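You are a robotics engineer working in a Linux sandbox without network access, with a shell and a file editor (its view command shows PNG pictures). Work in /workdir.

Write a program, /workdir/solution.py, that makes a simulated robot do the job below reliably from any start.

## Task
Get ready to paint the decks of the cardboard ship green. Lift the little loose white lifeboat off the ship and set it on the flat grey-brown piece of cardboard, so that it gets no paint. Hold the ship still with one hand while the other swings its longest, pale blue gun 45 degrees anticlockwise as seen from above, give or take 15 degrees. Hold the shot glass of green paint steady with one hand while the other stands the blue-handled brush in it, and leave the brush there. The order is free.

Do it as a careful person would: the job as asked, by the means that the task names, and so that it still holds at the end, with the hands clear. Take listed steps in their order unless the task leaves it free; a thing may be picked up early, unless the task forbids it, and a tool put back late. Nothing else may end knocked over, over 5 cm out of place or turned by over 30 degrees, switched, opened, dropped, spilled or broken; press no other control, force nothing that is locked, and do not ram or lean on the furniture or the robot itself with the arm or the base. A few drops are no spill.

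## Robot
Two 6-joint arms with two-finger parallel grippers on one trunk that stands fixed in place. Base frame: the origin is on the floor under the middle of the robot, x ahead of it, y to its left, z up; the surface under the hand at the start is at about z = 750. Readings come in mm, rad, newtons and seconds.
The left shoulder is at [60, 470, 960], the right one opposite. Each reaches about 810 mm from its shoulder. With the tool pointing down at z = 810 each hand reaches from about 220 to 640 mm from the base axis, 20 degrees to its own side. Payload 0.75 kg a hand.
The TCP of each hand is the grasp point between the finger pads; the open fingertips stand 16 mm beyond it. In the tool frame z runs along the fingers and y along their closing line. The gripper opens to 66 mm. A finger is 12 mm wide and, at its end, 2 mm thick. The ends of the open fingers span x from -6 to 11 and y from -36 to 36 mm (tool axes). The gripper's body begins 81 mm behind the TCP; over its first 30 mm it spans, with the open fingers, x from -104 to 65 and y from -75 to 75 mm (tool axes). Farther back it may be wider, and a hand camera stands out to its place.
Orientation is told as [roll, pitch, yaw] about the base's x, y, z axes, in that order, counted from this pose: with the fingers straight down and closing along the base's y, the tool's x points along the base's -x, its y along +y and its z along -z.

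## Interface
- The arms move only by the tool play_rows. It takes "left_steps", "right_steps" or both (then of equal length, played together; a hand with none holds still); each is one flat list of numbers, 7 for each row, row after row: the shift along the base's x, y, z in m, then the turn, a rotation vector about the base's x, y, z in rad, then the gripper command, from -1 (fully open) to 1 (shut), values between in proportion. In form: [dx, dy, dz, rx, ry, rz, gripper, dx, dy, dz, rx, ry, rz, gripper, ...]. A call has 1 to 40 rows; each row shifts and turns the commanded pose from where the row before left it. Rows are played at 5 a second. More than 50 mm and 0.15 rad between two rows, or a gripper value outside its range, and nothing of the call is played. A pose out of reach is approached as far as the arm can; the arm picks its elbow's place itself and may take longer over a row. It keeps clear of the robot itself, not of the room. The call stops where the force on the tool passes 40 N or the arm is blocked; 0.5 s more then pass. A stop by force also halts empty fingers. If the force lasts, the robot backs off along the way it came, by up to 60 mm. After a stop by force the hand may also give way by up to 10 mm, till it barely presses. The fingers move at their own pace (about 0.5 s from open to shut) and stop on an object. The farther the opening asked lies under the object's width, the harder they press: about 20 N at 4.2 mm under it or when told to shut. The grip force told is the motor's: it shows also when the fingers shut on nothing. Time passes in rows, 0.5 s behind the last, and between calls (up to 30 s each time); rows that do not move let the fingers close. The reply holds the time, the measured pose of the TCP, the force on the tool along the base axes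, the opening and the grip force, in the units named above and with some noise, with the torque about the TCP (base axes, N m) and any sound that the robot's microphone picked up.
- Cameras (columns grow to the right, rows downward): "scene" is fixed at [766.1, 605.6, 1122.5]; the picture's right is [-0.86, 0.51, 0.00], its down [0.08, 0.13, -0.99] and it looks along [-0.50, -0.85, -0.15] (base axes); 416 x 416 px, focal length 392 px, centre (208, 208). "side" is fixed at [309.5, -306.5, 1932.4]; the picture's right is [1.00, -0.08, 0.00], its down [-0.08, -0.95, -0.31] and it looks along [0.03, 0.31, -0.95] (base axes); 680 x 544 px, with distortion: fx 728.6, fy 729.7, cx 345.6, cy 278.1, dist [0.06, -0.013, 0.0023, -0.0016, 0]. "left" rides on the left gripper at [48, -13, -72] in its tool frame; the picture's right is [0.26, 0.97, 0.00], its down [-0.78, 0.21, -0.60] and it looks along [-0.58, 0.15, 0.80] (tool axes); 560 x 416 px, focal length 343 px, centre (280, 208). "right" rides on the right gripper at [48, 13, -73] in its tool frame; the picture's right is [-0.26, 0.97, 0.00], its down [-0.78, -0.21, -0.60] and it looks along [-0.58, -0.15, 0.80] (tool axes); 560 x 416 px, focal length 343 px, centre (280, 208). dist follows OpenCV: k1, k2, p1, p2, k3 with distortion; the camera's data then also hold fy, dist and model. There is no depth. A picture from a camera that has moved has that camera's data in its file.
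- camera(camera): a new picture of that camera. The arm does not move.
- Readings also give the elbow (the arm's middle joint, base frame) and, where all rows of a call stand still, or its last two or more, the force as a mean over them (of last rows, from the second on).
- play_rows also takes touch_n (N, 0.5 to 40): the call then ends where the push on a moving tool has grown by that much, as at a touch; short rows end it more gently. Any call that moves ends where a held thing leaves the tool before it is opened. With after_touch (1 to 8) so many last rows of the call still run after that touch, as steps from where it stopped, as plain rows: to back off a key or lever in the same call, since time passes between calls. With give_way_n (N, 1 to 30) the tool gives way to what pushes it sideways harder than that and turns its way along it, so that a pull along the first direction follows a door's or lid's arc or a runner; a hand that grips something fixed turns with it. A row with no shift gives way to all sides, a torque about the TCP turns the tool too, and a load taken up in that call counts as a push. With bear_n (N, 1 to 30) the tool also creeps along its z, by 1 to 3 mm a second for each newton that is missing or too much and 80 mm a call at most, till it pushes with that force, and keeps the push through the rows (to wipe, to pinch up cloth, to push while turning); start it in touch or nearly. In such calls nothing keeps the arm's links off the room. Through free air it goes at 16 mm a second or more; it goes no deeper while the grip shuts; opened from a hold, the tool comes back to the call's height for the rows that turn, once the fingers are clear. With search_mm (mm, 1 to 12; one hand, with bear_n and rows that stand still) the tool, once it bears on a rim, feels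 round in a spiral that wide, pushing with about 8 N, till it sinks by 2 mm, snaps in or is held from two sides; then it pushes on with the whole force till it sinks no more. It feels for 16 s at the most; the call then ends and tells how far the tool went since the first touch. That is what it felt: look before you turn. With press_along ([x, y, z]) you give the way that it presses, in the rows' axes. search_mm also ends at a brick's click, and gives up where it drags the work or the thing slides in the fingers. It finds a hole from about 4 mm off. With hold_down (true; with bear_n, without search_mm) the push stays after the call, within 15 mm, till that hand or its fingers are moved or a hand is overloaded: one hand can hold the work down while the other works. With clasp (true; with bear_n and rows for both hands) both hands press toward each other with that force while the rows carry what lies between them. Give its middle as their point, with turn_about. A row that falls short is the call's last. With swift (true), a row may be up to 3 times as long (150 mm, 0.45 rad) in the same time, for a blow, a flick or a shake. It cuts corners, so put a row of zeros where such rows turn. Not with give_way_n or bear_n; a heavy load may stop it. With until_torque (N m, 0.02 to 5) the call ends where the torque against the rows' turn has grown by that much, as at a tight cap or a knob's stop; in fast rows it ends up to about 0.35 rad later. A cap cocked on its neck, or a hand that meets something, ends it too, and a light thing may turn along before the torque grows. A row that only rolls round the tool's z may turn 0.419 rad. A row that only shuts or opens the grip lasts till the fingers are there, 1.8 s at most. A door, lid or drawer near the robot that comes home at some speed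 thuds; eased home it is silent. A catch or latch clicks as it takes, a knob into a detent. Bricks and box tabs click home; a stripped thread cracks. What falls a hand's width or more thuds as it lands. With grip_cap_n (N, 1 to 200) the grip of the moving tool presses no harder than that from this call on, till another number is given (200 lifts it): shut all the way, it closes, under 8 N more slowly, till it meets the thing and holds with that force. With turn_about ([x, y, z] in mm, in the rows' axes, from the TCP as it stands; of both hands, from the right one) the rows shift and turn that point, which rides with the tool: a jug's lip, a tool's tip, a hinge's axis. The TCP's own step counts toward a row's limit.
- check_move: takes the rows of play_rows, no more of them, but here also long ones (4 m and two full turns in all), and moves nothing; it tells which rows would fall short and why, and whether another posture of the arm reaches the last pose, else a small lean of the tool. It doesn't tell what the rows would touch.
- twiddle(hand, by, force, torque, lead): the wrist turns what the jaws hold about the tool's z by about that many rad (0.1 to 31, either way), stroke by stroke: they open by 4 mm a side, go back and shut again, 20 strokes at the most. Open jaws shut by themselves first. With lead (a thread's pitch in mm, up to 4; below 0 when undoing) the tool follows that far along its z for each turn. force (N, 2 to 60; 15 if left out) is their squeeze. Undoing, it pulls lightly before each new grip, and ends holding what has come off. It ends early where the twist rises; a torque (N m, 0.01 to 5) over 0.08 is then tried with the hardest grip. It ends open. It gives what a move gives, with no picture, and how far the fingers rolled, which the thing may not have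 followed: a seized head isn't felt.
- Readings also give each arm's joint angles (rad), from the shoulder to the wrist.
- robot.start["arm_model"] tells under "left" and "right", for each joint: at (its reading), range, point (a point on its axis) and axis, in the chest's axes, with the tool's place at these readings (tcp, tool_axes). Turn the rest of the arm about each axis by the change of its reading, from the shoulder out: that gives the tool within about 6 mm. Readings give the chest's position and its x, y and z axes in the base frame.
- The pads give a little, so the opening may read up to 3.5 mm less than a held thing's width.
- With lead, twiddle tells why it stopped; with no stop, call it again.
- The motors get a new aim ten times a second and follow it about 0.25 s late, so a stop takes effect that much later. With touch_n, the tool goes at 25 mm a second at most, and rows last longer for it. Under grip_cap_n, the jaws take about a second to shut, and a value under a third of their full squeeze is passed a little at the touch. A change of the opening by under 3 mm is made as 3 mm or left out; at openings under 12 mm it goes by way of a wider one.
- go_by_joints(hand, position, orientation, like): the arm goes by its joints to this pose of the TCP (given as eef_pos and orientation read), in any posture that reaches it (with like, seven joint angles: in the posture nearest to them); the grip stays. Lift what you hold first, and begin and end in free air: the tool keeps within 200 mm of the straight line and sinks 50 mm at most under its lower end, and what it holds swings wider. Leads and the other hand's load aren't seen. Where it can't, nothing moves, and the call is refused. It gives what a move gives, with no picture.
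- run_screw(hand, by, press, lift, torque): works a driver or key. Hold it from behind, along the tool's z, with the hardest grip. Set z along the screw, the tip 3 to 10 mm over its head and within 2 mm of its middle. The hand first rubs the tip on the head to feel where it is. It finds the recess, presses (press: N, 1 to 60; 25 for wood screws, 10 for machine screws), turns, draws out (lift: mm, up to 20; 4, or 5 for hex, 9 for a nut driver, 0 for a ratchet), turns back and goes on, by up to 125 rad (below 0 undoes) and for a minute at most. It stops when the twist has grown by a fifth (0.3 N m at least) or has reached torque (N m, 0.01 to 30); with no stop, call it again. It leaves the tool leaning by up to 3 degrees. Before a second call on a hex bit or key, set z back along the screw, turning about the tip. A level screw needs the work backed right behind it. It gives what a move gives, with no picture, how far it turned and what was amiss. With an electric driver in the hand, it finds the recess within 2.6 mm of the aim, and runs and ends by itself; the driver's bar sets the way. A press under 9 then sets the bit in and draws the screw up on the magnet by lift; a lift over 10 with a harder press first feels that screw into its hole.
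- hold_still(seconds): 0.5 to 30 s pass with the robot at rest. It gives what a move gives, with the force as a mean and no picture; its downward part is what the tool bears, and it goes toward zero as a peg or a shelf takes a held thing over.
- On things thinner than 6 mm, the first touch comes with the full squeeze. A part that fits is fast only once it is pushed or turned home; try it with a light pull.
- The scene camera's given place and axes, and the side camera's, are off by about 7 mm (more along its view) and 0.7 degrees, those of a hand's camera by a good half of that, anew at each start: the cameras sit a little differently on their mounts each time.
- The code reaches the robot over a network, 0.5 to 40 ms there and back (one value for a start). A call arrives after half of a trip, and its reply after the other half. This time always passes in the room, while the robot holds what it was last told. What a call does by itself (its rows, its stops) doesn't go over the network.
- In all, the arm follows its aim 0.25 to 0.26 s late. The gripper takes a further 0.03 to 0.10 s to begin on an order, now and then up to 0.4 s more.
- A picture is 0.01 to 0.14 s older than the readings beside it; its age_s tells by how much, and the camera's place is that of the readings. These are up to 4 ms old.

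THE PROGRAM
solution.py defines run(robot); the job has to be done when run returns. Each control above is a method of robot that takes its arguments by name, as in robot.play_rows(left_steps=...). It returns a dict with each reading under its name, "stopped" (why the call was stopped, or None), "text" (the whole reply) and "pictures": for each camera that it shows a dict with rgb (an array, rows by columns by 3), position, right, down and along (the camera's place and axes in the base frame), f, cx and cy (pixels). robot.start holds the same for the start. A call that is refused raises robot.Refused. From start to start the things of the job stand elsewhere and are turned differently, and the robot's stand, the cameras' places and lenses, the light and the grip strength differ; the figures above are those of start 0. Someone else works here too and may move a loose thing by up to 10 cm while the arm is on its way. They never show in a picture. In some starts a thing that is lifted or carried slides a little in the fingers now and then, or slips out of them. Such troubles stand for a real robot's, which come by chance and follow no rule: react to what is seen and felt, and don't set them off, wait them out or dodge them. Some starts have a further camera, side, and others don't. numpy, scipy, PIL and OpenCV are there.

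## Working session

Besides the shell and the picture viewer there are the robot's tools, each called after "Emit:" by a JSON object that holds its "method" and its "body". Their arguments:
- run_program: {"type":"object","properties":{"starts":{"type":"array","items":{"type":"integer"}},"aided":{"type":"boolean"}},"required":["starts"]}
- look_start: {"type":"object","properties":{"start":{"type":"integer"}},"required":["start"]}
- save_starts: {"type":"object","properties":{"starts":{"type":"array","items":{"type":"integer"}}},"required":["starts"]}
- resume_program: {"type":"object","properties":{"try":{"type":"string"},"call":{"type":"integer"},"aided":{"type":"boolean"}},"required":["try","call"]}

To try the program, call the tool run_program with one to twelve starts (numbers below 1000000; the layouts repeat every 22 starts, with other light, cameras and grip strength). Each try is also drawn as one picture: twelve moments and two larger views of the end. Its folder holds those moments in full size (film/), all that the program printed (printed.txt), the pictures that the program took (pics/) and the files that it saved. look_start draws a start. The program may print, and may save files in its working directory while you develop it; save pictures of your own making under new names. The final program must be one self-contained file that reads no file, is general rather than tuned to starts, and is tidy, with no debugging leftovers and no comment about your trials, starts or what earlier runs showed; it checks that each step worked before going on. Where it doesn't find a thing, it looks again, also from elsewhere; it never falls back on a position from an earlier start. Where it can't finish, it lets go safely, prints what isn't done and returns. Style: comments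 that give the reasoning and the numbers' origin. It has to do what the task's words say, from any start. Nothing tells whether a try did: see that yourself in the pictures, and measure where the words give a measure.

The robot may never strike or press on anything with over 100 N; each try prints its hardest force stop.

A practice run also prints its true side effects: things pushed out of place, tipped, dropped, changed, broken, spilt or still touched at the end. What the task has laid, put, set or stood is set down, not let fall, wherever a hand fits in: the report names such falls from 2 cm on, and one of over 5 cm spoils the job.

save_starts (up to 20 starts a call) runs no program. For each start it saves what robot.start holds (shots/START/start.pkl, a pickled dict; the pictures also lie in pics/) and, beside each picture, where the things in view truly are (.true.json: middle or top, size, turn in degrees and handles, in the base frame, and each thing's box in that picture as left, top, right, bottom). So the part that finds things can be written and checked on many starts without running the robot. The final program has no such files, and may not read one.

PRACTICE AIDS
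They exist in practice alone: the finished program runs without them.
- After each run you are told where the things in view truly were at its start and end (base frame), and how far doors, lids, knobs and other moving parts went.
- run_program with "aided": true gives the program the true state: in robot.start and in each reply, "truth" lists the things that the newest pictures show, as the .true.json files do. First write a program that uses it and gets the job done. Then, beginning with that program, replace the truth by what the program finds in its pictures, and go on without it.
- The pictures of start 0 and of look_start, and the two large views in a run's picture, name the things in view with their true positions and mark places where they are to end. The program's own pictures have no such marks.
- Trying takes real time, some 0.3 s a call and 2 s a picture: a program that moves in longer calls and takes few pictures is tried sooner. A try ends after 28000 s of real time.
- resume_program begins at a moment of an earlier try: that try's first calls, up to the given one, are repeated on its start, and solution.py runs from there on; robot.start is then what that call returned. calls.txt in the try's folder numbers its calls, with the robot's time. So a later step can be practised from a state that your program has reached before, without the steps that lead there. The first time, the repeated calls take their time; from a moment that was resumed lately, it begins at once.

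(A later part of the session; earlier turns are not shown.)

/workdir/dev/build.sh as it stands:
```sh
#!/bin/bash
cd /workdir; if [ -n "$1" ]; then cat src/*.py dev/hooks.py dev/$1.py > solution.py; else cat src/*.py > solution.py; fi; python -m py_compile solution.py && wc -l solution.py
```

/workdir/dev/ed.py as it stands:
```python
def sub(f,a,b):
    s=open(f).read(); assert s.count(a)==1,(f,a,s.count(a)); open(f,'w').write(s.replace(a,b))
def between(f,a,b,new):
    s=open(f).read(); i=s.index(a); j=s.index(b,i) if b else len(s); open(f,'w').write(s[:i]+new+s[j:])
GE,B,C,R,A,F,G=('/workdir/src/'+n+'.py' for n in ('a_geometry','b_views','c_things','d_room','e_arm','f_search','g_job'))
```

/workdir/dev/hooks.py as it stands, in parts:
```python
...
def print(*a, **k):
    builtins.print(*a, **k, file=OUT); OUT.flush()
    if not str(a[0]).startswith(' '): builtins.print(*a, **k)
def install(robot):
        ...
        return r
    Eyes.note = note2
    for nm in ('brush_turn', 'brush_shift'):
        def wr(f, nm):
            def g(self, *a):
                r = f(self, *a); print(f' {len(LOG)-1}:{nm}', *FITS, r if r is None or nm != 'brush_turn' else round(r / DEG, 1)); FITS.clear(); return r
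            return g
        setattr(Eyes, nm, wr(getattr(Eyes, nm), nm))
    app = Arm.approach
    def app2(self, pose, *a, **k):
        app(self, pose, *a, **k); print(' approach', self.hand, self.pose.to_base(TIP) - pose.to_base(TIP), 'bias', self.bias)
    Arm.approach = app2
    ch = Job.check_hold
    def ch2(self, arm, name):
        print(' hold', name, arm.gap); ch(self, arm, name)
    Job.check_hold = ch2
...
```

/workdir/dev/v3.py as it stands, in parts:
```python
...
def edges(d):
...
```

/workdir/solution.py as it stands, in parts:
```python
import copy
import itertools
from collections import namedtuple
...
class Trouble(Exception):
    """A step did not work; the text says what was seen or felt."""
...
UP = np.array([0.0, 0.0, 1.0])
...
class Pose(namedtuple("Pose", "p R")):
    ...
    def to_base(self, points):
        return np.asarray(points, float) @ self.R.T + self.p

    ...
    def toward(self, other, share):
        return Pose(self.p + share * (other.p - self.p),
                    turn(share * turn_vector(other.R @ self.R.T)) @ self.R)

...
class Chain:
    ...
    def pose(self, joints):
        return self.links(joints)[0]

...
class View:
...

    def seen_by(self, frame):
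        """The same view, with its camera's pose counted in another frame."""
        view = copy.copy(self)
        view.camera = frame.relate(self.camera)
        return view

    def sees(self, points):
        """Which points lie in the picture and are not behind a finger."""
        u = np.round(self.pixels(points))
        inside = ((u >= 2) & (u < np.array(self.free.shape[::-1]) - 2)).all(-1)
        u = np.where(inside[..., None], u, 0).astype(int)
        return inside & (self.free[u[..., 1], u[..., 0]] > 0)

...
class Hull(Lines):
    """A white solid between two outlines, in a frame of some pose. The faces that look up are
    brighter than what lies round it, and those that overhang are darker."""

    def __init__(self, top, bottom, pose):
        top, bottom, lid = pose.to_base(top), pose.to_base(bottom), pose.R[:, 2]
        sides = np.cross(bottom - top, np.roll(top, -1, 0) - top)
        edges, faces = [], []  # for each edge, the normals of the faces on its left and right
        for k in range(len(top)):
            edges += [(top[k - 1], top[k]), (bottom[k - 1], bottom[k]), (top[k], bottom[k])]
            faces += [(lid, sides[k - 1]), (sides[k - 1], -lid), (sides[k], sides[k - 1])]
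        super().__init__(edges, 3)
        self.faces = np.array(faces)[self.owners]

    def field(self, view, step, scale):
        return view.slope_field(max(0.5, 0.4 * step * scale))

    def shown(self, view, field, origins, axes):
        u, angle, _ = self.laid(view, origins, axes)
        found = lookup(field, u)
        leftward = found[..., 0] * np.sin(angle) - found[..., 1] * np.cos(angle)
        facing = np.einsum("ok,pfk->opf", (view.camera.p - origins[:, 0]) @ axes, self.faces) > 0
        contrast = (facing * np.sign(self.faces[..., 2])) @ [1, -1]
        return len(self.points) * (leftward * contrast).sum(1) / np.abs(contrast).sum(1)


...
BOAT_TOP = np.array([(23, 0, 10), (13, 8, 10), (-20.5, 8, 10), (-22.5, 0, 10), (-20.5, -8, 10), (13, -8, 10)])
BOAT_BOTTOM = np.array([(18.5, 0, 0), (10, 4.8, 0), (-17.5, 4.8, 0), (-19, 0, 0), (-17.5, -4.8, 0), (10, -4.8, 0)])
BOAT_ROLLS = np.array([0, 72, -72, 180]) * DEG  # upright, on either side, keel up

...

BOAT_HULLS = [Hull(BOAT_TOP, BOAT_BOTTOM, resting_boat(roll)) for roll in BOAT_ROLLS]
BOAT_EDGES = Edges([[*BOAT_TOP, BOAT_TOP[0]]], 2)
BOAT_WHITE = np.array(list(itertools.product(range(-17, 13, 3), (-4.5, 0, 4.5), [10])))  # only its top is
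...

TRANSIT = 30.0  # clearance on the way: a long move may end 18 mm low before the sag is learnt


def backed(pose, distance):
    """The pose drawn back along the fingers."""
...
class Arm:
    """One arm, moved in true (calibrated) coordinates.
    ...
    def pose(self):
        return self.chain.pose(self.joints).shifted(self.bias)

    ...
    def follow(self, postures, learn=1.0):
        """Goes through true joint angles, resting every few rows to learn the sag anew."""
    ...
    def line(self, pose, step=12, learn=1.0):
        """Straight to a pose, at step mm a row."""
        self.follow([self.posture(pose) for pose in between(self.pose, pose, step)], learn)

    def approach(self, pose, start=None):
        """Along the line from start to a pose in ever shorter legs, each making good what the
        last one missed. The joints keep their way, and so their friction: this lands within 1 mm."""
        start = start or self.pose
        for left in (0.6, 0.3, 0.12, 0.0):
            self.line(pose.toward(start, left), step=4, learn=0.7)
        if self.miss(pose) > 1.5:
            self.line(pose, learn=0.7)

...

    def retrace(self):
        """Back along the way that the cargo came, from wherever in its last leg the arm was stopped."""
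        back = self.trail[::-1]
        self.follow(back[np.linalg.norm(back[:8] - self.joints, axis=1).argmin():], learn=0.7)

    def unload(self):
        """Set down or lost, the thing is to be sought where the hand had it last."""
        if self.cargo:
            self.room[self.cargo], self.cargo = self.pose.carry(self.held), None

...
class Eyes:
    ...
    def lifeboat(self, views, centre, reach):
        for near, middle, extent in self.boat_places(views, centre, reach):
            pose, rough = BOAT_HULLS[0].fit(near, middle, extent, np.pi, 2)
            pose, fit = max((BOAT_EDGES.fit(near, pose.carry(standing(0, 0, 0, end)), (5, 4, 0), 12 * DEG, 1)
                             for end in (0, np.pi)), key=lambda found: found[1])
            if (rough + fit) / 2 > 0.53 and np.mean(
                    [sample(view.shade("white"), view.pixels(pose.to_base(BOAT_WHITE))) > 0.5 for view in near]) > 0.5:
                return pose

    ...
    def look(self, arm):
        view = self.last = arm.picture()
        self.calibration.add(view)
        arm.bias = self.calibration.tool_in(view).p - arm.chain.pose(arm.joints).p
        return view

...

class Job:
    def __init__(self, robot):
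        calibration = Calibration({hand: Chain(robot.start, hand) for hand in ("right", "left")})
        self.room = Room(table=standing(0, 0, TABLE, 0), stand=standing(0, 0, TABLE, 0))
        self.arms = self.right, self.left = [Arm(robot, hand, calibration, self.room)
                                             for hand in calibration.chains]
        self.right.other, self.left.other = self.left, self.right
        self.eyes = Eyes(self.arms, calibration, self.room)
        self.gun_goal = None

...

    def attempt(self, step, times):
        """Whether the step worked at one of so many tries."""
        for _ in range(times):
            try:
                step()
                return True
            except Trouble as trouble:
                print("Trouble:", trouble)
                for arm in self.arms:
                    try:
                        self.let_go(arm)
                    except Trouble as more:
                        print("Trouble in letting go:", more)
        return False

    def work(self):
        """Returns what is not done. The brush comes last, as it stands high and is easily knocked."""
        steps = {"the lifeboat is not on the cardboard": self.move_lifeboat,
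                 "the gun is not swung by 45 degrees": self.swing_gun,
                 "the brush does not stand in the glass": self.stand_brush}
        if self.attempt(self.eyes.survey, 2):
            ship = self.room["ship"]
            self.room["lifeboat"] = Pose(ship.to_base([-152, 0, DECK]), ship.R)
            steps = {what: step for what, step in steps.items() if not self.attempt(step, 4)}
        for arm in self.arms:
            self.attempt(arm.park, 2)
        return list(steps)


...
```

```bash
cd /workdir/dev && python sm.py 019 | cut -c1-420; grep -h "^Slip" ../runs/019_start*/dev.txt; python sm.py 020 | cut -c1-420; cat w6.py
```

```text
0 | n33 lift g1 s1 tilt6 tip[10.0] | 13:lifeboat moved 27,-12 | 15.0 | Trouble: simulated slip | 15:lifeboat moved 12,0 | 15.0 | 15.0 | Trouble: simulated slip | 26:brush moved 99,79 | turn 1.3 | miss r -1.3 -0.9 -2.1 | shift f0.44 [-2.5  1.8  0.9] | miss r 0.1 1.1 2.9
1 | n26 lift g0 s0 tilt2 tip[6.0] | 15.1 | Trouble: simulated slip | 14:panel s0.13 s0.02 NONE | 15.1 | 15.1 | turn 1.5 | Trouble: simulated slip | 25:brush moved 46,39
2 | n31 lift g1 s0 tilt17 tip[13.0] | 15.1 | 14.4 | Trouble: simulated slip | turn -1.0 | shift f0.44 [-2.7  0.7  1.2] | Trouble: simulated slip | miss r -8.8 1.9 -0.6 | miss r -12. 2.5 -1. | turn -2.5 | shift f0.48 [-7.4  0.   2.6]
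3 | n32 lift g2 s0 tilt2 tip[13.0] | 15.2 | Trouble: simulated slip | 14:lifeboat moved -42,-39 | 14:panel s0.10 s0.06 NONE | 15.2 | 15.2 | miss r 0.5 1. 1.9 | miss l 1.7 -1.1 0.1 | turn -0.2 | Trouble: simulated slip | 25:brush moved 26,1 | miss l 1.5 0. -2.4 | turn 0.1 | shift f0.38 [-9.   1.5  3.8]
4 | n67 lift g0 s0 tilt72 tip[-1.0] | 13:lifeboat moved 27,-12 | 14.8 | Trouble: simulated slip | 15:lifeboat f0.32 f0.35 f0.30 f0.00 f0.00 f0.00 s0.61 f0.00 f0.00 f0.00 NONE | 16:lifeboat f0.00 f0.00 f0.00 s0.61 f0.00 f0.00 f0.00 NONE | 16:lifeboat f0.32 f0.35 f0.30 f0.00 f0.00 f0.00 s0.62 f0.00 f0.00 f0.00 NONE | 17:lifeboat f0.47 f0.41 f0.29 f0.00 f0.00 f0.00 s0.62 f0.00 f0.00 f0.00 NONE | 17:lifeboat f0.28 f0.33 
5 | n28 lift g1 s1 tilt4 tip[7.0] | 13:lifeboat moved 28,-13 | 15.2 | Trouble: simulated slip | miss r 0.7 -0. 2. | 15.2 | 15.2 | turn -0.2 | miss r -3.6 -10.2 -17.3 | shift f0.44 [ 2.4 -2.7  0.2] | Trouble: simulated slip | 27:brush moved 10,-27
6 | n29 lift g1 s0 tilt2 tip[10.0] | 15.1 | Trouble: simulated slip | 14:lifeboat moved -34,-24 | 14:panel s0.09 s0.01 NONE | 15.1 | 15.1 | Trouble: simulated slip | 23:brush moved -1,51 | turn 0.7 | miss r 1.9 -5.3 -9. | shift f0.57 [0. 0. 0.] | Trouble: the right arm was stopped (stopped in row 3 (right hand): the held thing left the tool; the commanded | 28:brush moved -33,21
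7 | n27 lift g0 s0 tilt17 tip[-1.0] | 15.1 | Trouble: simulated slip | 14:lifeboat moved -4,-49 | 15.1 | 14.5 | 22:brush moved 59,-5 | Trouble: the right arm was stopped (stopped in row 6 (right hand): the force on the tool passed its limit at 4 | Trouble: there is no room to grasp the brush | Trouble: there is no room to grasp the brush | Trouble: there is no room to grasp the brush | Not done: the brush does not st
Slip lifeboat [ 576.8 -101.   824.7]
Slip brush [436.  -14.8 924.9]
Slip lifeboat [ 472.1 -179.8  836.6]
Slip brush [406.5   8.6 910.4]
Slip lifeboat [251.8  10.1 796.5]
Slip brush [368.9  90.4 882.7]
Slip lifeboat [ 486.6 -218.7  791.1]
Slip brush [433.7  99.6 912.1]
Slip lifeboat [ 435.3 -133.6  840.3]
Slip brush [379.6  53.9 974. ]
Slip lifeboat [ 526.6 -120.   825.4]
Slip brush [319.5  85.1 879.9]
Slip lifeboat [ 439.3 -219.7  792.9]
Slip brush [ 412.5 -156.8  802.9]
Slip lifeboat [ 516.6 -176.9  835.8]
51 | n33 lift g2 s0 tilt2 tip[11.0] | 15.2 | Trouble: simulated stop | miss r -1.6 0. -1.8 | 15.2 | 15.2 | turn 1.3 | shift f0.47 [-2.7 -1.5  1.5] | Trouble: simulated stop | turn 0.3 | shift f0.46 [-2.3 -1.1  1.2]
52 | n34 lift g1 s0 tilt2 tip[11.0] | 15.1 | Trouble: simulated stop | 15.1 | 15.1 | 22:brush moved 55,-29 | turn 0.9 | shift f0.47 [-1.4  1.5  0.5] | Trouble: simulated stop | turn 0.3 | shift f0.46 [-1.4  0.4  0.6]
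53 | n34 lift g1 s0 tilt3 tip[11.0] | 15.1 | Trouble: simulated stop | 15.1 | 15.1 | 22:brush moved 3,-52 | turn -0.7 | shift f0.44 [-5.7  1.8  2. ] | Trouble: simulated stop | turn -1.1 | shift f0.48 [-6.1  1.8  2.1]
54 | n32 lift g1 s0 tilt3 tip[13.0] | 13:lifeboat moved 29,-11 | 15.1 | Trouble: simulated stop | 14.9 | 14.9 | Trouble: simulated stop | turn 1.4 | shift f0.45 [-4.1  0.7  1.9]
55 | n33 lift g1 s0 tilt3 tip[9.0] | 15.0 | 15.0 | Trouble: simulated stop | 15.0 | 15.0 | Trouble: simulated stop | turn 1.9 | shift f0.50 [-1.9 -0.   1.2]
56 | n32 lift g1 s0 tilt3 tip[12.0] | 15.2 | Trouble: simulated stop | 15.2 | 15.2 | turn 2.0 | Trouble: simulated stop | turn 0.2 | shift f0.45 [-2.7  0.7  1.5] | miss r -0.1 0.5 2.6
from lib import *
import time
class Facets(Edges):
    def __init__(self,roll):
        h=Hull(BOAT_TOP,BOAT_BOTTOM,resting_boat(roll)); self.__dict__.update(h.__dict__)
    def shown(self, view, field, origins, axes):
        u, angle, _ = self.laid(view, origins, axes)
        found = lookup(field, u)
        facing = (np.einsum("ok,pfk->opf", (view.camera.p - origins[:, 0]) @ axes, self.faces) > 0).any(2)
        return len(self.points)*((found[..., 0] * np.cos(2 * angle) + found[..., 1] * np.sin(2 * angle))*facing).sum(1)/facing.sum(1)
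M=[Facets(r) for r in BOAT_ROLLS]
PALE=Colours(("pale", 8, rectangle(-20, 18, -5, 5), 1), ("pale", 8, border(28, 14, 8), -1))
def allfits(views,mid,ext):
    out=[]
    for m in M:
        p,f=m.fit(views,mid,ext,np.pi,2)
        p,f=max((m.fit(views,p.carry(standing(0,0,0,e)),(4,4,0),10*DEG,1) for e in (0,np.pi)),key=lambda x:x[1])
        out.append((f,p))
    return out
def show(tag,out): print(tag,' | '.join(f'{f:.2f} {p.p[:2].round()} {heading(p)/DEG:.0f}' for f,p in out),flush=True)
if __name__=='__main__':
  cal,V,D=loadcal('019_start4'); L=D['log']
  for ks in ([15],[16],[17],[15,16],[15,16,17]):
    vs=[V[k] for k in ks]; sp,f=PALE.spot(vs,np.array([440,-130,cal.table]),(120,120),np.arange(0,180,10)*DEG,2)
    show(f'table {ks} {f:.2f} {sp.p.round()}',allfits(vs,sp,(6,6,0)))
  cal,V,D=loadcal('015_start17'); L=D['log']
  for ks in ([15],[16],[17],[18],[17,18],[14],[12]):
    deck=Pose(*L[15]['room']['ship']).carry(standing(-152,0,DECK,0)); t=time.time()
    show(f'deck {ks}',allfits([V[k] for k in ks],deck,(36,20,0))); 
  print(time.time()-t)
  cal,V,D=loadcal('019_start4'); L=D['log']
  for ks in ([15],[16],[12],[13]):
    deck=Pose(*L[15]['room']['ship']).carry(standing(-152,0,DECK,0))
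    show(f'empty/upright deck {ks}',allfits([V[k] for k in ks],deck,(36,20,0)))
```

```bash
cd /workdir && python - <<'E'
import sys; sys.path.insert(0,'dev')
from ed import *
between(B,"    def seen_by(self, frame):","    def sees(self","")
sub(GE,"import copy\n","")
E
dev/build.sh r1
```

```text
1711 solution.py
```

Emit:
{"method": "run_program", "body": {"starts": [57,58,59,60,61,62,63,64,65,66,67,68], "aided": true}}

```text
start 57: the program ran to its end; ended at 335 s after 211 calls; force stops 0; side effects: none; picture: runs/021_start57/film.png
truly, at the start (base frame, mm): lifeboat middle [520.0, -168.0, 806.0], turned -90.0 degrees; cardboard test panel middle [243.0, 45.0, 751.0], turned 110.0 degrees; cardboard ship middle [535.0, -16.0, 843.0], turned -96.0 degrees; gun turret middle [543.0, 71.0, 849.0], turned to 0.0 degrees (shut 0.0, open 70.0); shot glass of paint middle [362.0, 30.0, 775.0], turned -172.0 degrees; flat paint brush middle [388.0, -180.0, 754.0], turned 102.0 degrees; red flag middle [534.0, -38.0, 938.0], turned -96.0 degrees; sponge middle [455.0, -375.0, 766.0]
truly, at the end (base frame, mm): lifeboat middle [242.0, 47.0, 757.0], turned -53.0 degrees; cardboard test panel middle [243.0, 45.0, 751.0], turned 110.0 degrees; cardboard ship middle [536.0, -14.0, 843.0], turned -94.0 degrees; gun turret middle [532.0, 70.0, 849.0], turned to 42.8 degrees (shut 0.0, open 70.0); shot glass of paint middle [362.0, 30.0, 775.0], turned -172.0 degrees; flat paint brush middle [309.0, 31.0, 868.0], turned 0.0 degrees; round paint brush middle [415.0, -546.0, 753.0], turned 88.0 degrees; red paint pot cap middle [510.0, -565.0, 798.0], turned -90.0 degrees; empty shot glass middle [490.0, -475.0, 775.0], turned -90.0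 degrees; sponge middle [455.0, -375.0, 766.0]; red paint pot middle [510.0, -565.0, 775.0], turned -90.0 degrees; rinse jar middle [590.0, -410.0, 792.0], turned -90.0 degrees; grey paint pot cap middle [620.0, -550.0, 798.0], turned -90.0 degrees
truly, parts that move: gun turret turns from 0 (shut) to 70 (open) degrees: 0 at the start, -0.2 to 42.9 on the way, 42.8 at the end; lamp arm turns from 0 (shut) to 35 (open) degrees: 0 at the start, 0 to 0 on the way, 0 at the end
All three steps are done and checked.

start 58: the program ran to its end; ended at 332 s after 212 calls; force stops 0; side effects: none; picture: runs/021_start58/film.png
truly, at the start (base frame, mm): lifeboat middle [520.0, -168.0, 806.0], turned -90.0 degrees; cardboard test panel middle [292.0, -221.0, 751.0], turned 12.0 degrees; cardboard ship middle [535.0, -16.0, 843.0], turned -96.0 degrees; gun turret middle [543.0, 71.0, 849.0], turned to 0.0 degrees (shut 0.0, open 70.0); shot glass of paint middle [401.0, 63.0, 775.0], turned -28.0 degrees; flat paint brush middle [410.0, -163.0, 754.0], turned 83.0 degrees; red flag middle [534.0, -38.0, 938.0], turned -96.0 degrees; sponge middle [455.0, -375.0, 766.0]
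truly, at the end (base frame, mm): lifeboat middle [291.0, -220.0, 757.0], turned -77.0 degrees; cardboard test panel middle [292.0, -221.0, 751.0], turned 12.0 degrees; cardboard ship middle [536.0, -16.0, 843.0], turned -96.0 degrees; gun turret middle [534.0, 68.0, 849.0], turned to 43.3 degrees (shut 0.0, open 70.0); shot glass of paint middle [404.0, 63.0, 775.0], turned -25.0 degrees; flat paint brush middle [350.0, 63.0, 867.0], turned 0.0 degrees; round paint brush middle [415.0, -546.0, 753.0], turned 88.0 degrees; red paint pot cap middle [510.0, -565.0, 798.0], turned -90.0 degrees; empty shot glass middle [490.0, -475.0, 775.0], turned -90.0 degrees; sponge middle [455.0, -375.0, 766.0]; red paint pot middle [510.0, -565.0, 775.0], turned -90.0 degrees; rinse jar middle [590.0, -410.0, 792.0], turned -90.0 degrees; lamp arm middle [634.0, 369.0, 1353.0], turned to 0.0 degrees (shut 0.0, open 35.0); grey paint pot cap middle [620.0, -550.0, 798.0], turned -90.0 degrees
truly, parts that move: gun turret turns from 0 (shut) to 70 (open) degrees: 0 at the start, 0 to 43.4 on the way, 43.3 at the end; lamp arm turns from 0 (shut) to 35 (open) degrees: 0 at the start, 0 to 0 on the way, 0 at the end
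All three steps are done and checked.

start 59: the program ran to its end; ended at 337 s after 216 calls; force stops 0; side effects: none; picture: runs/021_start59/film.png
truly, at the start (base frame, mm): lifeboat middle [570.0, -118.0, 806.0], turned -90.0 degrees; cardboard test panel middle [273.0, -124.0, 751.0], turned -81.0 degrees; cardboard ship middle [585.0, 34.0, 843.0], turned -96.0 degrees; gun turret middle [593.0, 121.0, 849.0], turned to 0.0 degrees (shut 0.0, open 70.0); shot glass of paint middle [375.0, 48.0, 775.0], turned 33.0 degrees; flat paint brush middle [463.0, -129.0, 754.0], turned 91.0 degrees; red flag middle [584.0, 12.0, 938.0], turned -96.0 degrees; sponge middle [505.0, -325.0, 766.0]
truly, at the end (base frame, mm): lifeboat middle [271.0, -126.0, 757.0], turned -66.0 degrees; cardboard test panel middle [273.0, -124.0, 751.0], turned -81.0 degrees; cardboard ship middle [585.0, 33.0, 843.0], turned -97.0 degrees; gun turret middle [585.0, 117.0, 849.0], turned to 43.6 degrees (shut 0.0, open 70.0); shot glass of paint middle [377.0, 47.0, 775.0], turned 33.0 degrees; flat paint brush middle [323.0, 41.0, 867.0], turned 5.0 degrees; round paint brush middle [465.0, -496.0, 753.0], turned 88.0 degrees; red paint pot cap middle [560.0, -515.0, 798.0], turned -90.0 degrees; empty shot glass middle [540.0, -425.0, 775.0], turned -90.0 degrees; red paint pot middle [560.0, -515.0, 775.0], turned -90.0 degrees; sponge middle [505.0, -325.0, 766.0]
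truly, parts that move: gun turret turns from 0 (shut) to 70 (open) degrees: 0 at the start, -0.7 to 43.6 on the way, 43.6 at the end; lamp arm turns from 0 (shut) to 35 (open) degrees: 0 at the start, 0 to 0 on the way, 0 at the end; dryer switch slides from 0 (shut) to 22 (open) mm: -0 at the start, -0 to -0 on the way, -0 at the end
All three steps are done and checked.

start 60: the program ran to its end; ended at 336 s after 208 calls; force stops 0; side effects: none; picture: runs/021_start60/film.png
truly, at the start (base frame, mm): lifeboat middle [520.0, -118.0, 806.0], turned -90.0 degrees; cardboard test panel middle [255.0, -182.0, 751.0], turned -40.0 degrees; cardboard ship middle [535.0, 34.0, 843.0], turned -96.0 degrees; gun turret middle [543.0, 121.0, 849.0], turned to 0.0 degrees (shut 0.0, open 70.0); shot glass of paint middle [402.0, 130.0, 775.0], turned -58.0 degrees; flat paint brush middle [383.0, -61.0, 754.0], turned 89.0 degrees; red flag middle [534.0, 12.0, 938.0], turned -96.0 degrees; dryer switch middle [515.0, -716.0, 800.0], slid to -0.0 (shut 0.0, open 22.0); red paint pot cap middle [510.0, -515.0, 798.0], turned -90.0 degrees; hair dryer middle [536.0, -673.0, 778.0], turned -90.0 degrees; round paint brush middle [415.0, -496.0, 753.0], turned 88.0 degrees; red paint pot middle [510.0, -515.0, 775.0], turned -90.0 degrees; glue gun trigger middle [521.0, -940.0, 764.0], slid to -0.0 (shut 0.0, open 11.0); glue gun switch middle [560.0, -938.0, 781.0], slid to 0.0 (shut 0.0, open 12.0); empty shot glass middle [490.0, -425.0, 775.0], turned -90.0 degrees; hot glue gun middle [517.0, -920.0, 764.0], turned -90.0 degrees
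truly, at the end (base frame, mm): lifeboat middle [254.0, -184.0, 757.0], turned -73.0 degrees; cardboard test panel middle [255.0, -182.0, 751.0], turned -40.0 degrees; cardboard ship middle [536.0, 35.0, 843.0], turned -96.0 degrees; gun turret middle [534.0, 118.0, 849.0], turned to 44.9 degrees (shut 0.0, open 70.0); shot glass of paint middle [402.0, 130.0, 775.0], turned -58.0 degrees; flat paint brush middle [349.0, 120.0, 868.0], turned 10.0 degrees; round paint brush middle [415.0, -496.0, 753.0], turned 88.0 degrees; red paint pot cap middle [510.0, -515.0, 798.0], turned -90.0 degrees; empty shot glass middle [490.0, -425.0, 775.0], turned -90.0 degrees; red paint pot middle [510.0, -515.0, 775.0], turned -90.0 degrees; sponge middle [455.0, -325.0, 766.0]; lamp arm middle [634.0, 419.0, 1353.0], turned to 0.0 degrees (shut 0.0, open 35.0); dryer switch middle [515.0, -716.0, 800.0], slid to -0.0 (shut 0.0, open 22.0); grey paint pot cap middle [620.0, -500.0, 798.0], turned -90.0 degrees; rinse jar middle [590.0, -360.0, 792.0], turned -90.0 degrees
truly, parts that move: gun turret turns from 0 (shut) to 70 (open) degrees: 0 at the start, -0.1 to 45 on the way, 44.9 at the end; dryer switch slides from 0 (shut) to 22 (open) mm: -0 at the start, -0 to -0 on the way, -0 at the end; glue gun trigger slides from 0 (shut) to 11 (open) mm: -0 at the start, -0 to -0 on the way, -0 at the end; glue gun switch slides from 0 (shut) to 12 (open) mm: 0 at the start, 0 to 0 on the way, 0 at the end; lamp arm turns from 0 (shut) to 35 (open) degrees: 0 at the start, 0 to 0 on the way, 0 at the end
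All three steps are done and checked.

start 61: the program ran to its end; ended at 338 s after 212 calls; force stops 0; side effects: none; picture: runs/021_start61/film.png
truly, at the start (base frame, mm): lifeboat middle [570.0, -118.0, 806.0], turned -90.0 degrees; cardboard test panel middle [258.0, 78.0, 751.0], turned 65.0 degrees; cardboard ship middle [585.0, 34.0, 843.0], turned -96.0 degrees; gun turret middle [593.0, 121.0, 849.0], turned to 0.0 degrees (shut 0.0, open 70.0); shot glass of paint middle [398.0, 113.0, 775.0], turned -75.0 degrees; flat paint brush middle [444.0, -147.0, 754.0], turned 76.0 degrees; red flag middle [584.0, 12.0, 938.0], turned -96.0 degrees
truly, at the end (base frame, mm): lifeboat middle [254.0, 80.0, 757.0], turned -53.0 degrees; cardboard test panel middle [258.0, 78.0, 751.0], turned 65.0 degrees; cardboard ship middle [585.0, 35.0, 843.0], turned -95.0 degrees; gun turret middle [582.0, 118.0, 849.0], turned to 44.3 degrees (shut 0.0, open 70.0); shot glass of paint middle [399.0, 114.0, 775.0], turned -75.0 degrees; flat paint brush middle [346.0, 109.0, 867.0], turned 5.0 degrees; round paint brush middle [465.0, -496.0, 753.0], turned 88.0 degrees; red paint pot cap middle [560.0, -515.0, 798.0], turned -90.0 degrees; empty shot glass middle [540.0, -425.0, 775.0], turned -90.0 degrees; red paint pot middle [560.0, -515.0, 775.0], turned -90.0 degrees; sponge middle [505.0, -325.0, 766.0]
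truly, parts that move: gun turret turns from 0 (shut) to 70 (open) degrees: 0 at the start, -0.1 to 44.3 on the way, 44.3 at the end; dryer switch slides from 0 (shut) to 22 (open) mm: -0 at the start, -0 to -0 on the way, -0 at the end; lamp arm turns from 0 (shut) to 35 (open) degrees: 0 at the start, 0 to 0 on the way, 0 at the end
All three steps are done and checked.

start 62: the program ran to its end; ended at 346 s after 214 calls; force stops 0; side effects: none; picture: runs/021_start62/film.png
truly, at the start (base frame, mm): lifeboat middle [520.0, -168.0, 806.0], turned -90.0 degrees; cardboard test panel middle [279.0, -201.0, 751.0], turned 27.0 degrees; cardboard ship middle [535.0, -16.0, 843.0], turned -96.0 degrees; gun turret middle [543.0, 71.0, 849.0], turned to 0.0 degrees (shut 0.0, open 70.0); shot glass of paint middle [352.0, 37.0, 775.0], turned -4.0 degrees; flat paint brush middle [409.0, -163.0, 754.0], turned 83.0 degrees; red flag middle [534.0, -38.0, 938.0], turned -96.0 degrees; dryer switch middle [515.0, -766.0, 800.0], slid to -0.0 (shut 0.0, open 22.0); red paint pot cap middle [510.0, -565.0, 798.0], turned -90.0 degrees; round paint brush middle [415.0, -546.0, 753.0], turned 88.0 degrees; hair dryer middle [536.0, -723.0, 778.0], turned -90.0 degrees; red paint pot middle [510.0, -565.0, 775.0], turned -90.0 degrees; empty shot glass middle [490.0, -475.0, 775.0], turned -90.0 degrees; glue gun trigger middle [521.0, -990.0, 764.0], slid to -0.0 (shut 0.0, open 11.0); grey paint pot cap middle [620.0, -550.0, 798.0], turned -90.0 degrees
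truly, at the end (base frame, mm): lifeboat middle [277.0, -198.0, 757.0], turned -72.0 degrees; cardboard test panel middle [282.0, -199.0, 751.0], turned 27.0 degrees; cardboard ship middle [535.0, -15.0, 843.0], turned -96.0 degrees; gun turret middle [533.0, 69.0, 849.0], turned to 43.1 degrees (shut 0.0, open 70.0); shot glass of paint middle [357.0, 35.0, 775.0], turned -4.0 degrees; flat paint brush middle [303.0, 38.0, 867.0], turned -3.0 degrees; round paint brush middle [415.0, -546.0, 753.0], turned 88.0 degrees; red paint pot cap middle [510.0, -565.0, 798.0], turned -90.0 degrees; empty shot glass middle [490.0, -475.0, 775.0], turned -90.0 degrees; sponge middle [455.0, -375.0, 766.0]; red paint pot middle [510.0, -565.0, 775.0], turned -90.0 degrees; rinse jar middle [590.0, -410.0, 792.0], turned -90.0 degrees; lamp arm middle [634.0, 368.0, 1353.0], turned to 0.0 degrees (shut 0.0, open 35.0); grey paint pot cap middle [620.0, -550.0, 798.0], turned -90.0 degrees
truly, parts that move: gun turret turns from 0 (shut) to 70 (open) degrees: 0 at the start, 0 to 43.1 on the way, 43.1 at the end; dryer switch slides from 0 (shut) to 22 (open) mm: -0 at the start, -0 to -0 on the way, -0 at the end; glue gun trigger slides from 0 (shut) to 11 (open) mm: -0 at the start, -0 to -0 on the way, -0 at the end; lamp arm turns from 0 (shut) to 35 (open) degrees: 0 at the start, 0 to 0 on the way, 0 at the end
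All three steps are done and checked.

start 63: the program ran to its end; ended at 334 s after 209 calls; force stops 0; side effects: none; picture: runs/021_start63/film.png
truly, at the start (base frame, mm): lifeboat middle [520.0, -118.0, 806.0], turned -90.0 degrees; cardboard test panel middle [228.0, 76.0, 751.0], turned -20.0 degrees; cardboard ship middle [535.0, 34.0, 843.0], turned -96.0 degrees; gun turret middle [543.0, 121.0, 849.0], turned to 0.0 degrees (shut 0.0, open 70.0); shot glass of paint middle [393.0, 155.0, 775.0], turned -23.0 degrees; flat paint brush middle [410.0, -113.0, 754.0], turned 83.0 degrees; red flag middle [534.0, 12.0, 938.0], turned -96.0 degrees; sponge middle [455.0, -325.0, 766.0]
truly, at the end (base frame, mm): lifeboat middle [225.0, 73.0, 757.0], turned -52.0 degrees; cardboard test panel middle [228.0, 76.0, 751.0], turned -20.0 degrees; cardboard ship middle [535.0, 35.0, 843.0], turned -96.0 degrees; gun turret middle [532.0, 118.0, 849.0], turned to 45.0 degrees (shut 0.0, open 70.0); shot glass of paint middle [395.0, 154.0, 775.0], turned -23.0 degrees; flat paint brush middle [342.0, 149.0, 867.0], turned 5.0 degrees; round paint brush middle [415.0, -496.0, 753.0], turned 88.0 degrees; red paint pot cap middle [510.0, -515.0, 798.0], turned -90.0 degrees; empty shot glass middle [490.0, -425.0, 775.0], turned -90.0 degrees; red paint pot middle [510.0, -515.0, 775.0], turned -90.0 degrees; sponge middle [455.0, -325.0, 766.0]; grey paint pot cap middle [620.0, -500.0, 798.0], turned -90.0 degrees; rinse jar middle [590.0, -360.0, 792.0], turned -90.0 degrees
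truly, parts that move: gun turret turns from 0 (shut) to 70 (open) degrees: 0 at the start, 0 to 45 on the way, 45 at the end; lamp arm turns from 0 (shut) to 35 (open) degrees: 0 at the start, 0 to 0 on the way, 0 at the end
All three steps are done and checked.

start 64: the program ran to its end; ended at 344 s after 214 calls; force stops 0; side effects: none; picture: runs/021_start64/film.png
truly, at the start (base frame, mm): lifeboat middle [520.0, -168.0, 806.0], turned -90.0 degrees; cardboard test panel middle [282.0, 43.0, 751.0], turned -41.0 degrees; cardboard ship middle [535.0, -16.0, 843.0], turned -96.0 degrees; gun turret middle [543.0, 71.0, 849.0], turned to 0.0 degrees (shut 0.0, open 70.0); shot glass of paint middle [396.0, 84.0, 775.0], turned -161.0 degrees; flat paint brush middle [410.0, -163.0, 754.0], turned 83.0 degrees; red flag middle [534.0, -38.0, 938.0], turned -96.0 degrees
truly, at the end (base frame, mm): lifeboat middle [283.0, 46.0, 757.0], turned -54.0 degrees; cardboard test panel middle [284.0, 45.0, 751.0], turned -41.0 degrees; cardboard ship middle [534.0, -14.0, 843.0], turned -95.0 degrees; gun turret middle [532.0, 70.0, 849.0], turned to 39.9 degrees (shut 0.0, open 70.0); shot glass of paint middle [400.0, 84.0, 775.0], turned -161.0 degrees; flat paint brush middle [345.0, 87.0, 867.0], turned -4.0 degrees; round paint brush middle [415.0, -546.0, 753.0], turned 88.0 degrees; red paint pot cap middle [510.0, -565.0, 798.0], turned -90.0 degrees; empty shot glass middle [490.0, -475.0, 775.0], turned -90.0 degrees; sponge middle [455.0, -375.0, 766.0]; red paint pot middle [510.0, -565.0, 775.0], turned -90.0 degrees; rinse jar middle [590.0, -410.0, 792.0], turned -90.0 degrees; grey paint pot cap middle [620.0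, -550.0, 798.0], turned -90.0 degrees; lamp arm middle [634.0, 369.0, 1353.0], turned to 0.0 degrees (shut 0.0, open 35.0)
truly, parts that move: gun turret turns from 0 (shut) to 70 (open) degrees: 0 at the start, -0.3 to 40.1 on the way, 39.9 at the end; lamp arm turns from 0 (shut) to 35 (open) degrees: 0 at the start, 0 to 0 on the way, 0 at the end
All three steps are done and checked.

start 65: the program ran to its end; ended at 342 s after 212 calls; force stops 0; side effects: none; picture: runs/021_start65/film.png
truly, at the start (base frame, mm): lifeboat middle [570.0, -118.0, 806.0], turned -90.0 degrees; cardboard test panel middle [259.0, -48.0, 751.0], turned -15.0 degrees; cardboard ship middle [585.0, 34.0, 843.0], turned -96.0 degrees; gun turret middle [593.0, 121.0, 849.0], turned to 0.0 degrees (shut 0.0, open 70.0); shot glass of paint middle [336.0, 94.0, 775.0], turned 99.0 degrees; flat paint brush middle [338.0, -172.0, 754.0], turned 7.0 degrees; dryer switch middle [565.0, -716.0, 800.0], slid to -0.0 (shut 0.0, open 22.0); red flag middle [584.0, 12.0, 938.0], turned -96.0 degrees; red paint pot cap middle [560.0, -515.0, 798.0], turned -90.0 degrees; round paint brush middle [465.0, -496.0, 753.0], turned 88.0 degrees; hair dryer middle [586.0, -673.0, 778.0], turned -90.0 degrees; red paint pot middle [560.0, -515.0, 775.0], turned -90.0 degrees; glue gun trigger middle [571.0, -940.0, 764.0], slid to -0.0 (shut 0.0, open 11.0)
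truly, at the end (base frame, mm): lifeboat middle [259.0, -50.0, 757.0], turned -58.0 degrees; cardboard test panel middle [259.0, -48.0, 751.0], turned -15.0 degrees; cardboard ship middle [584.0, 34.0, 843.0], turned -97.0 degrees; gun turret middle [583.0, 118.0, 849.0], turned to 42.8 degrees (shut 0.0, open 70.0); shot glass of paint middle [338.0, 94.0, 775.0], turned 100.0 degrees; flat paint brush middle [285.0, 84.0, 868.0], turned 9.0 degrees; round paint brush middle [465.0, -496.0, 753.0], turned 88.0 degrees; red paint pot cap middle [560.0, -515.0, 798.0], turned -90.0 degrees; empty shot glass middle [540.0, -425.0, 775.0], turned -90.0 degrees; sponge middle [505.0, -325.0, 766.0]; red paint pot middle [560.0, -515.0, 775.0], turned -90.0 degrees
truly, parts that move: gun turret turns from 0 (shut) to 70 (open) degrees: 0 at the start, -0.2 to 42.9 on the way, 42.8 at the end; dryer switch slides from 0 (shut) to 22 (open) mm: -0 at the start, -0 to -0 on the way, -0 at the end; glue gun trigger slides from 0 (shut) to 11 (open) mm: -0 at the start, -0 to -0 on the way, -0 at the end; lamp arm turns from 0 (shut) to 35 (open) degrees: 0 at the start, 0 to 0 on the way, 0 at the end
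All three steps are done and checked.

start 66: the program ran to its end; ended at 335 s after 209 calls; force stops 0; side effects: none; picture: runs/021_start66/film.png
truly, at the start (base frame, mm): lifeboat middle [570.0, -118.0, 806.0], turned -90.0 degrees; cardboard test panel middle [235.0, 43.0, 751.0], turned -88.0 degrees; cardboard ship middle [585.0, 34.0, 843.0], turned -96.0 degrees; gun turret middle [593.0, 121.0, 849.0], turned to 0.0 degrees (shut 0.0, open 70.0); shot glass of paint middle [416.0, 53.0, 775.0], turned -105.0 degrees; flat paint brush middle [459.0, -113.0, 754.0], turned 83.0 degrees; red flag middle [584.0, 12.0, 938.0], turned -96.0 degrees
truly, at the end (base frame, mm): lifeboat middle [235.0, 41.0, 757.0], turned -54.0 degrees; cardboard test panel middle [235.0, 43.0, 751.0], turned -88.0 degrees; cardboard ship middle [584.0, 34.0, 843.0], turned -96.0 degrees; gun turret middle [582.0, 118.0, 849.0], turned to 41.8 degrees (shut 0.0, open 70.0); shot glass of paint middle [416.0, 52.0, 775.0], turned -105.0 degrees; flat paint brush middle [363.0, 46.0, 868.0], turned 8.0 degrees; round paint brush middle [465.0, -496.0, 753.0], turned 88.0 degrees; red paint pot cap middle [560.0, -515.0, 798.0], turned -90.0 degrees; empty shot glass middle [540.0, -425.0, 775.0], turned -90.0 degrees; red paint pot middle [560.0, -515.0, 775.0], turned -90.0 degrees; sponge middle [505.0, -325.0, 766.0]
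truly, parts that move: gun turret turns from 0 (shut) to 70 (open) degrees: 0 at the start, -0.1 to 41.8 on the way, 41.8 at the end; lamp arm turns from 0 (shut) to 35 (open) degrees: 0 at the start, 0 to 0 on the way, 0 at the end; dryer switch slides from 0 (shut) to 22 (open) mm: -0 at the start, -0 to -0 on the way, -0 at the end
All three steps are done and checked.

start 67: the program ran to its end; ended at 330 s after 209 calls; force stops 0; side effects: none; picture: runs/021_start67/film.png
truly, at the start (base frame, mm): lifeboat middle [570.0, -168.0, 806.0], turned -90.0 degrees; cardboard test panel middle [295.0, -187.0, 751.0], turned -91.0 degrees; cardboard ship middle [585.0, -16.0, 843.0], turned -96.0 degrees; gun turret middle [593.0, 71.0, 849.0], turned to 0.0 degrees (shut 0.0, open 70.0); shot glass of paint middle [409.0, 24.0, 775.0], turned -75.0 degrees; flat paint brush middle [429.0, -181.0, 754.0], turned 87.0 degrees; red flag middle [584.0, -38.0, 938.0], turned -96.0 degrees; sponge middle [505.0, -375.0, 766.0]
truly, at the end (base frame, mm): lifeboat middle [294.0, -189.0, 757.0], turned -69.0 degrees; cardboard test panel middle [295.0, -187.0, 751.0], turned -91.0 degrees; cardboard ship middle [586.0, -16.0, 843.0], turned -95.0 degrees; gun turret middle [583.0, 68.0, 849.0], turned to 44.7 degrees (shut 0.0, open 70.0); shot glass of paint middle [411.0, 24.0, 775.0], turned -75.0 degrees; flat paint brush middle [358.0, 23.0, 867.0], turned 1.0 degrees; round paint brush middle [465.0, -546.0, 753.0], turned 88.0 degrees; red paint pot cap middle [560.0, -565.0, 798.0], turned -90.0 degrees; sponge middle [505.0, -375.0, 766.0]; empty shot glass middle [540.0, -475.0, 775.0], turned -90.0 degrees; red paint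 pot middle [560.0, -565.0, 775.0], turned -90.0 degrees
truly, parts that move: gun turret turns from 0 (shut) to 70 (open) degrees: 0 at the start, 0 to 44.8 on the way, 44.7 at the end; lamp arm turns from 0 (shut) to 35 (open) degrees: 0 at the start, 0 to 0 on the way, 0 at the end
All three steps are done and checked.

start 68: the program ran to its end; ended at 341 s after 219 calls; force stops 0; side effects: none; picture: runs/021_start68/film.png
truly, at the start (base frame, mm): lifeboat middle [570.0, -118.0, 806.0], turned -90.0 degrees; cardboard test panel middle [256.0, 12.0, 751.0], turned 101.0 degrees; cardboard ship middle [585.0, 34.0, 843.0], turned -96.0 degrees; gun turret middle [593.0, 121.0, 849.0], turned to 0.0 degrees (shut 0.0, open 70.0); shot glass of paint middle [391.0, 107.0, 775.0], turned 154.0 degrees; flat paint brush middle [327.0, -146.0, 754.0], turned 3.0 degrees; dryer switch middle [565.0, -716.0, 800.0], slid to -0.0 (shut 0.0, open 22.0); red flag middle [584.0, 12.0, 938.0], turned -96.0 degrees; red paint pot cap middle [560.0, -515.0, 798.0], turned -90.0 degrees; round paint brush middle [465.0, -496.0, 753.0], turned 88.0 degrees; hair dryer middle [586.0, -673.0, 778.0], turned -90.0 degrees; red paint pot middle [560.0, -515.0, 775.0], turned -90.0 degrees; empty shot glass middle [540.0, -425.0, 775.0], turned -90.0 degrees; glue gun trigger middle [571.0, -940.0, 764.0], slid to -0.0 (shut 0.0, open 11.0)
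truly, at the end (base frame, mm): lifeboat middle [251.0, 10.0, 757.0], turned -56.0 degrees; cardboard test panel middle [256.0, 12.0, 751.0], turned 101.0 degrees; cardboard ship middle [585.0, 34.0, 843.0], turned -96.0 degrees; gun turret middle [583.0, 118.0, 849.0], turned to 42.4 degrees (shut 0.0, open 70.0); shot glass of paint middle [394.0, 107.0, 775.0], turned 154.0 degrees; flat paint brush middle [340.0, 101.0, 868.0], turned 7.0 degrees; round paint brush middle [465.0, -496.0, 753.0], turned 88.0 degrees; red paint pot cap middle [560.0, -515.0, 798.0], turned -90.0 degrees; empty shot glass middle [540.0, -425.0, 775.0], turned -90.0 degrees; red paint pot middle [560.0, -515.0, 775.0], turned -90.0 degrees; sponge middle [505.0, -325.0, 766.0]
truly, parts that move: gun turret turns from 0 (shut) to 70 (open) degrees: 0 at the start, -0.8 to 42.4 on the way, 42.4 at the end; dryer switch slides from 0 (shut) to 22 (open) mm: -0 at the start, -0 to -0 on the way, -0 at the end; glue gun trigger slides from 0 (shut) to 11 (open) mm: -0 at the start, -0 to -0 on the way, -0 at the end; lamp arm turns from 0 (shut) to 35 (open) degrees: 0 at the start, 0 to 0 on the way, 0 at the end
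All three steps are done and checked.
```

```bash
cd /workdir/dev && python sm.py 021 | cut -c1-420
```

```text
57 | n26 lift g0 s1 tilt2 tip[11.0] | 15.1 | 15.1 | turn 0.5 | shift f0.41 [-2.8 -0.3  1.3]
58 | n26 lift g1 s0 tilt2 tip[9.0] | 15.0 | 15.0 | turn -0.7 | miss r -0.7 -0.4 -2.1 | shift f0.41 [-1.5 -0.7  0.4]
59 | n27 lift g1 s0 tilt2 tip[8.0] | 15.2 | 15.2 | miss l -1.6 -0.3 -1.7 | 20:brush moved 80,14 | turn 1.0 | shift f0.52 [-1.7  0.4  0.7]
60 | n26 lift g1 s0 tilt2 tip[12.0] | 15.4 | 15.4 | turn 1.1 | shift f0.44 [-2.4  1.9  1.1]
61 | n26 lift g0 s0 tilt18 tip[7.0] | 14.6 | 14.6 | turn 1.2 | shift f0.50 [-2.3 -0.4  1.2]
62 | n26 lift g2 s1 tilt18 tip[11.0] | 15.1 | 14.6 | turn 0.8 | shift f0.53 [-2.7 -0.7  1.3]
63 | n26 lift g1 s0 tilt17 tip[10.0] | 15.1 | 14.6 | turn 1.3 | miss r 1.6 -0.9 -4.7 | shift f0.52 [-4.4 -0.3  2.2]
64 | n27 lift g1 s1 tilt16 tip[9.0] | 15.1 | 14.6 | 20:brush moved 83,-13 | turn 1.1 | shift f0.46 [-2.1 -0.4  0.9] | 26:brush moved 6,8
65 | n26 lift g1 s0 tilt2 tip[13.0] | 15.1 | 15.1 | turn -0.1 | shift f0.45 [-1.2 -0.7  0.9]
66 | n26 lift g1 s1 tilt2 tip[9.0] | 15.2 | 15.2 | turn 1.0 | shift f0.44 [-2.8  1.9  1.1]
67 | n26 lift g0 s0 tilt3 tip[13.0] | 15.1 | 15.1 | turn 0.6 | miss r -0.4 -0.2 -2.7 | shift f0.48 [-2.  -0.4  1. ]
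68 | n27 lift g1 s0 tilt2 tip[9.0] | 13:lifeboat moved 22,-1 | 15.1 | 15.1 | turn 0.8 | shift f0.53 [ 0.7 -0.4 -0.3]
```

```bash
cd /workdir && cp -r src dev/src_021 && python - <<'E'
import sys; sys.path.insert(0,'dev')
from ed import *
# ---- recovery ----
between(A,"    def retrace(self):","    def unload(self):",'''    def retrace(self):
        """Back along the way that the cargo came, which is known to be free."""
        here = np.linalg.norm(self.trail - self.joints, axis=1).argmin()
        self.follow(self.trail[here::-1], learn=0.7)

''')
between(G,"    def attempt(self, step, times):","    def work(self):",'''    def attempt(self, step, times):
        """Whether the step worked at one of so many goes. Each begins with a new look."""
        for _ in range(times):
            if worked(step):
                return True
            for arm in self.arms:
                if not worked(self.let_go, arm):  # the cargo may slip out on its way back
                    worked(self.let_go, arm)
        return False

''')
sub(G,'''class Job:
    def __init__''','''def worked(action, *arguments):
    try:
        action(*arguments)
    except Trouble as trouble:
        print("Trouble:", trouble)
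        return False
    return True


class Job:
    def __init__''')
sub(A,'''            self.line(pose.toward(start, left), step=4, learn=0.7)
''','''            goal = pose.toward(start, left)
            self.line(goal, step=4, learn=0.7)
            if self.miss(goal) > BLOCKED:
                raise Trouble(f"something holds the {self.hand} hand back")
''')
sub(A,'''before the sag is learnt

''','''before the sag is learnt
BLOCKED = 12.0  # friction leaves a short move at most half this far from its goal

''')
# ---- one hull only ----
between(C,"BOAT_ROLLS =","BOAT_EDGES =","BOAT_HULL = Hull(BOAT_TOP, BOAT_BOTTOM)\n")
sub(F,"BOAT_HULLS[0]","BOAT_HULL")
sub(C,'''    """A white solid between two outlines, in a frame of some pose. The faces that look up are
    brighter than what lies round it, and those that overhang are darker."""

    def __init__(self, top, bottom, pose):
        top, bottom, lid = pose.to_base(top), pose.to_base(bottom), pose.R[:, 2]
''','''    """A solid between two level outlines. Its white top is brighter than what lies round it,
    and its overhanging sides are darker: that tells it from the white deck's own edges."""

    def __init__(self, top, bottom):
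''')
sub(C,"faces += [(lid, sides[k - 1]), (sides[k - 1], -lid), (sides[k], sides[k - 1])]","faces += [(UP, sides[k - 1]), (sides[k - 1], -UP), (sides[k], sides[k - 1])]")
sub('dev/hooks.py',"    app = Arm.approach\n","""    ms = Arm.miss
    def miss(self, pose):
        r = ms(self, pose); FITS2.append(round(float(r), 1)); return r
    Arm.miss = miss; FITS2 = []
    app = Arm.approach
""")
sub('dev/hooks.py',"'bias', self.bias)","'bias', self.bias, 'legs', *FITS2); FITS2.clear()")
E
cat src/*.py | awk 'length>110 {print NR": "length": "$0}'; python -m pyflakes solution.py 2>&1 | head -3
```

```text
755: 115: BOAT_BOTTOM = np.array([(18.5, 0, 0), (10, 4.8, 0), (-17.5, 4.8, 0), (-19, 0, 0), (-17.5, -4.8, 0), (10, -4.8, 0)])
761: 115: PANEL_COLOURS = Colours(("pale", PANEL, rectangle(-75, 75, -45, 45), 1), ("pale", PANEL, border(77, 47, 15), -0.7))
773: 121: BRUSH_RODS = Rods(((-40, 0, 0), (76, 0, 0), 7.2, GREEN_BLUE, 0.9, 1), ((76, 0, 0), (88, 0, 0), 7.2, GREEN_BLUE, 0.9, -1),
777: 119: HANDLE_END = Rods(((-30, 0, 0), (0, 0, 0), 7.2, GREEN_BLUE, 0.9, 1), ((0, 0, 0), (10, 0, 0), 7.2, GREEN_BLUE, 0.9, -1))
811: 114:     body += [(57, 13, -92, 20), (57, -13, -92, 20), (-55, 0, -118, 28), (-92, 0, -125, 38)]  # cameras and bracket
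1029: 114:                 yield [self.swing(*ends) for ends in ((start, a), (a, b), (b, end)) if np.any(np.subtract(*ends))]
1134: 111:             return [view for view in views if view.sees(point) and np.linalg.norm(view.camera.p - point) < 300]
1151: 119:                     [sample(view.shade("white"), view.pixels(pose.to_base(BOAT_WHITE))) > 0.5 for view in near]) > 0.5:
1187: 116:         count, blots, sizes, _ = cv2.connectedComponentsWithStats((view.shade("blue")[rows] > 0.5).astype(np.uint8))
1195: 115:         lines = np.polyval(np.polyfit(rows, handle.argmax(1), 1), rows) + np.linspace(*nudges.T, len(rows), axis=1)
1217: 117:             arm.travel(Pose(place, aim(arm.side * (azimuth - 12 * round_) * DEG, tilt * DEG, arm.side * roll * DEG)))
1253: 113:         options = (pose_with(ahead, point, aim(arm.bearing(point) + arm.side * (aside + more) * DEG, tilt * DEG))
1383: 118:             return arm.leeway([pose, pose.shifted(20 * UP), backed(pose, 2 * STANDOFF)], self.BOAT_GAP, ["table"], 12)
1393: 113:             for rise, distance, veer in itertools.product((0, 60), (0, 90, 130, 180), (0, 30, -30, 60, -60, 90)):
1395: 111:                 yield [start, out, out.shifted((end.p[2] + rise - out.p[2]) * UP), end.shifted(rise * UP), end]
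1398: 116:             return arm.leeway([pose for a, b in zip(route, route[1:]) for pose in between(a, b, 20)], margin=margin)
1410: 117:                         lambda shift: arm.leeway([grasp.shifted(shift + 17 * UP)], margin=6), "to lift the lifeboat")
1463: 124:         return pose_with(TIP - [0, 0, 10], gun.to_base(barrel(55)), np.c_[np.cross(across, axes[:, 2]), across, axes[:, 2]])
1474: 119:         axes = best_of((aim(facing + more * DEG, tilt * DEG) for more in (0, 10, 20, 30, 40) for tilt in (35, 45, 52)),
1510: 116:         ways = (straight_in(low_grasp(brush.to_base([along, 0, -BRUSH_AXIS]), aim(heading(brush), tilt * DEG), 0.8))
1512: 121:         return best_of(ways, lambda way: self.room_for(self.right, way, self.BRUSH_GAP, ["brush"]), "to grasp the brush")
1539: 120:             spare = left.leeway([pose, pose.toward(lookout, 0.5), lookout, backed(pose, 2 * STANDOFF)], FULL_GAP, apart)
python3.13: No module named pyflakes
```

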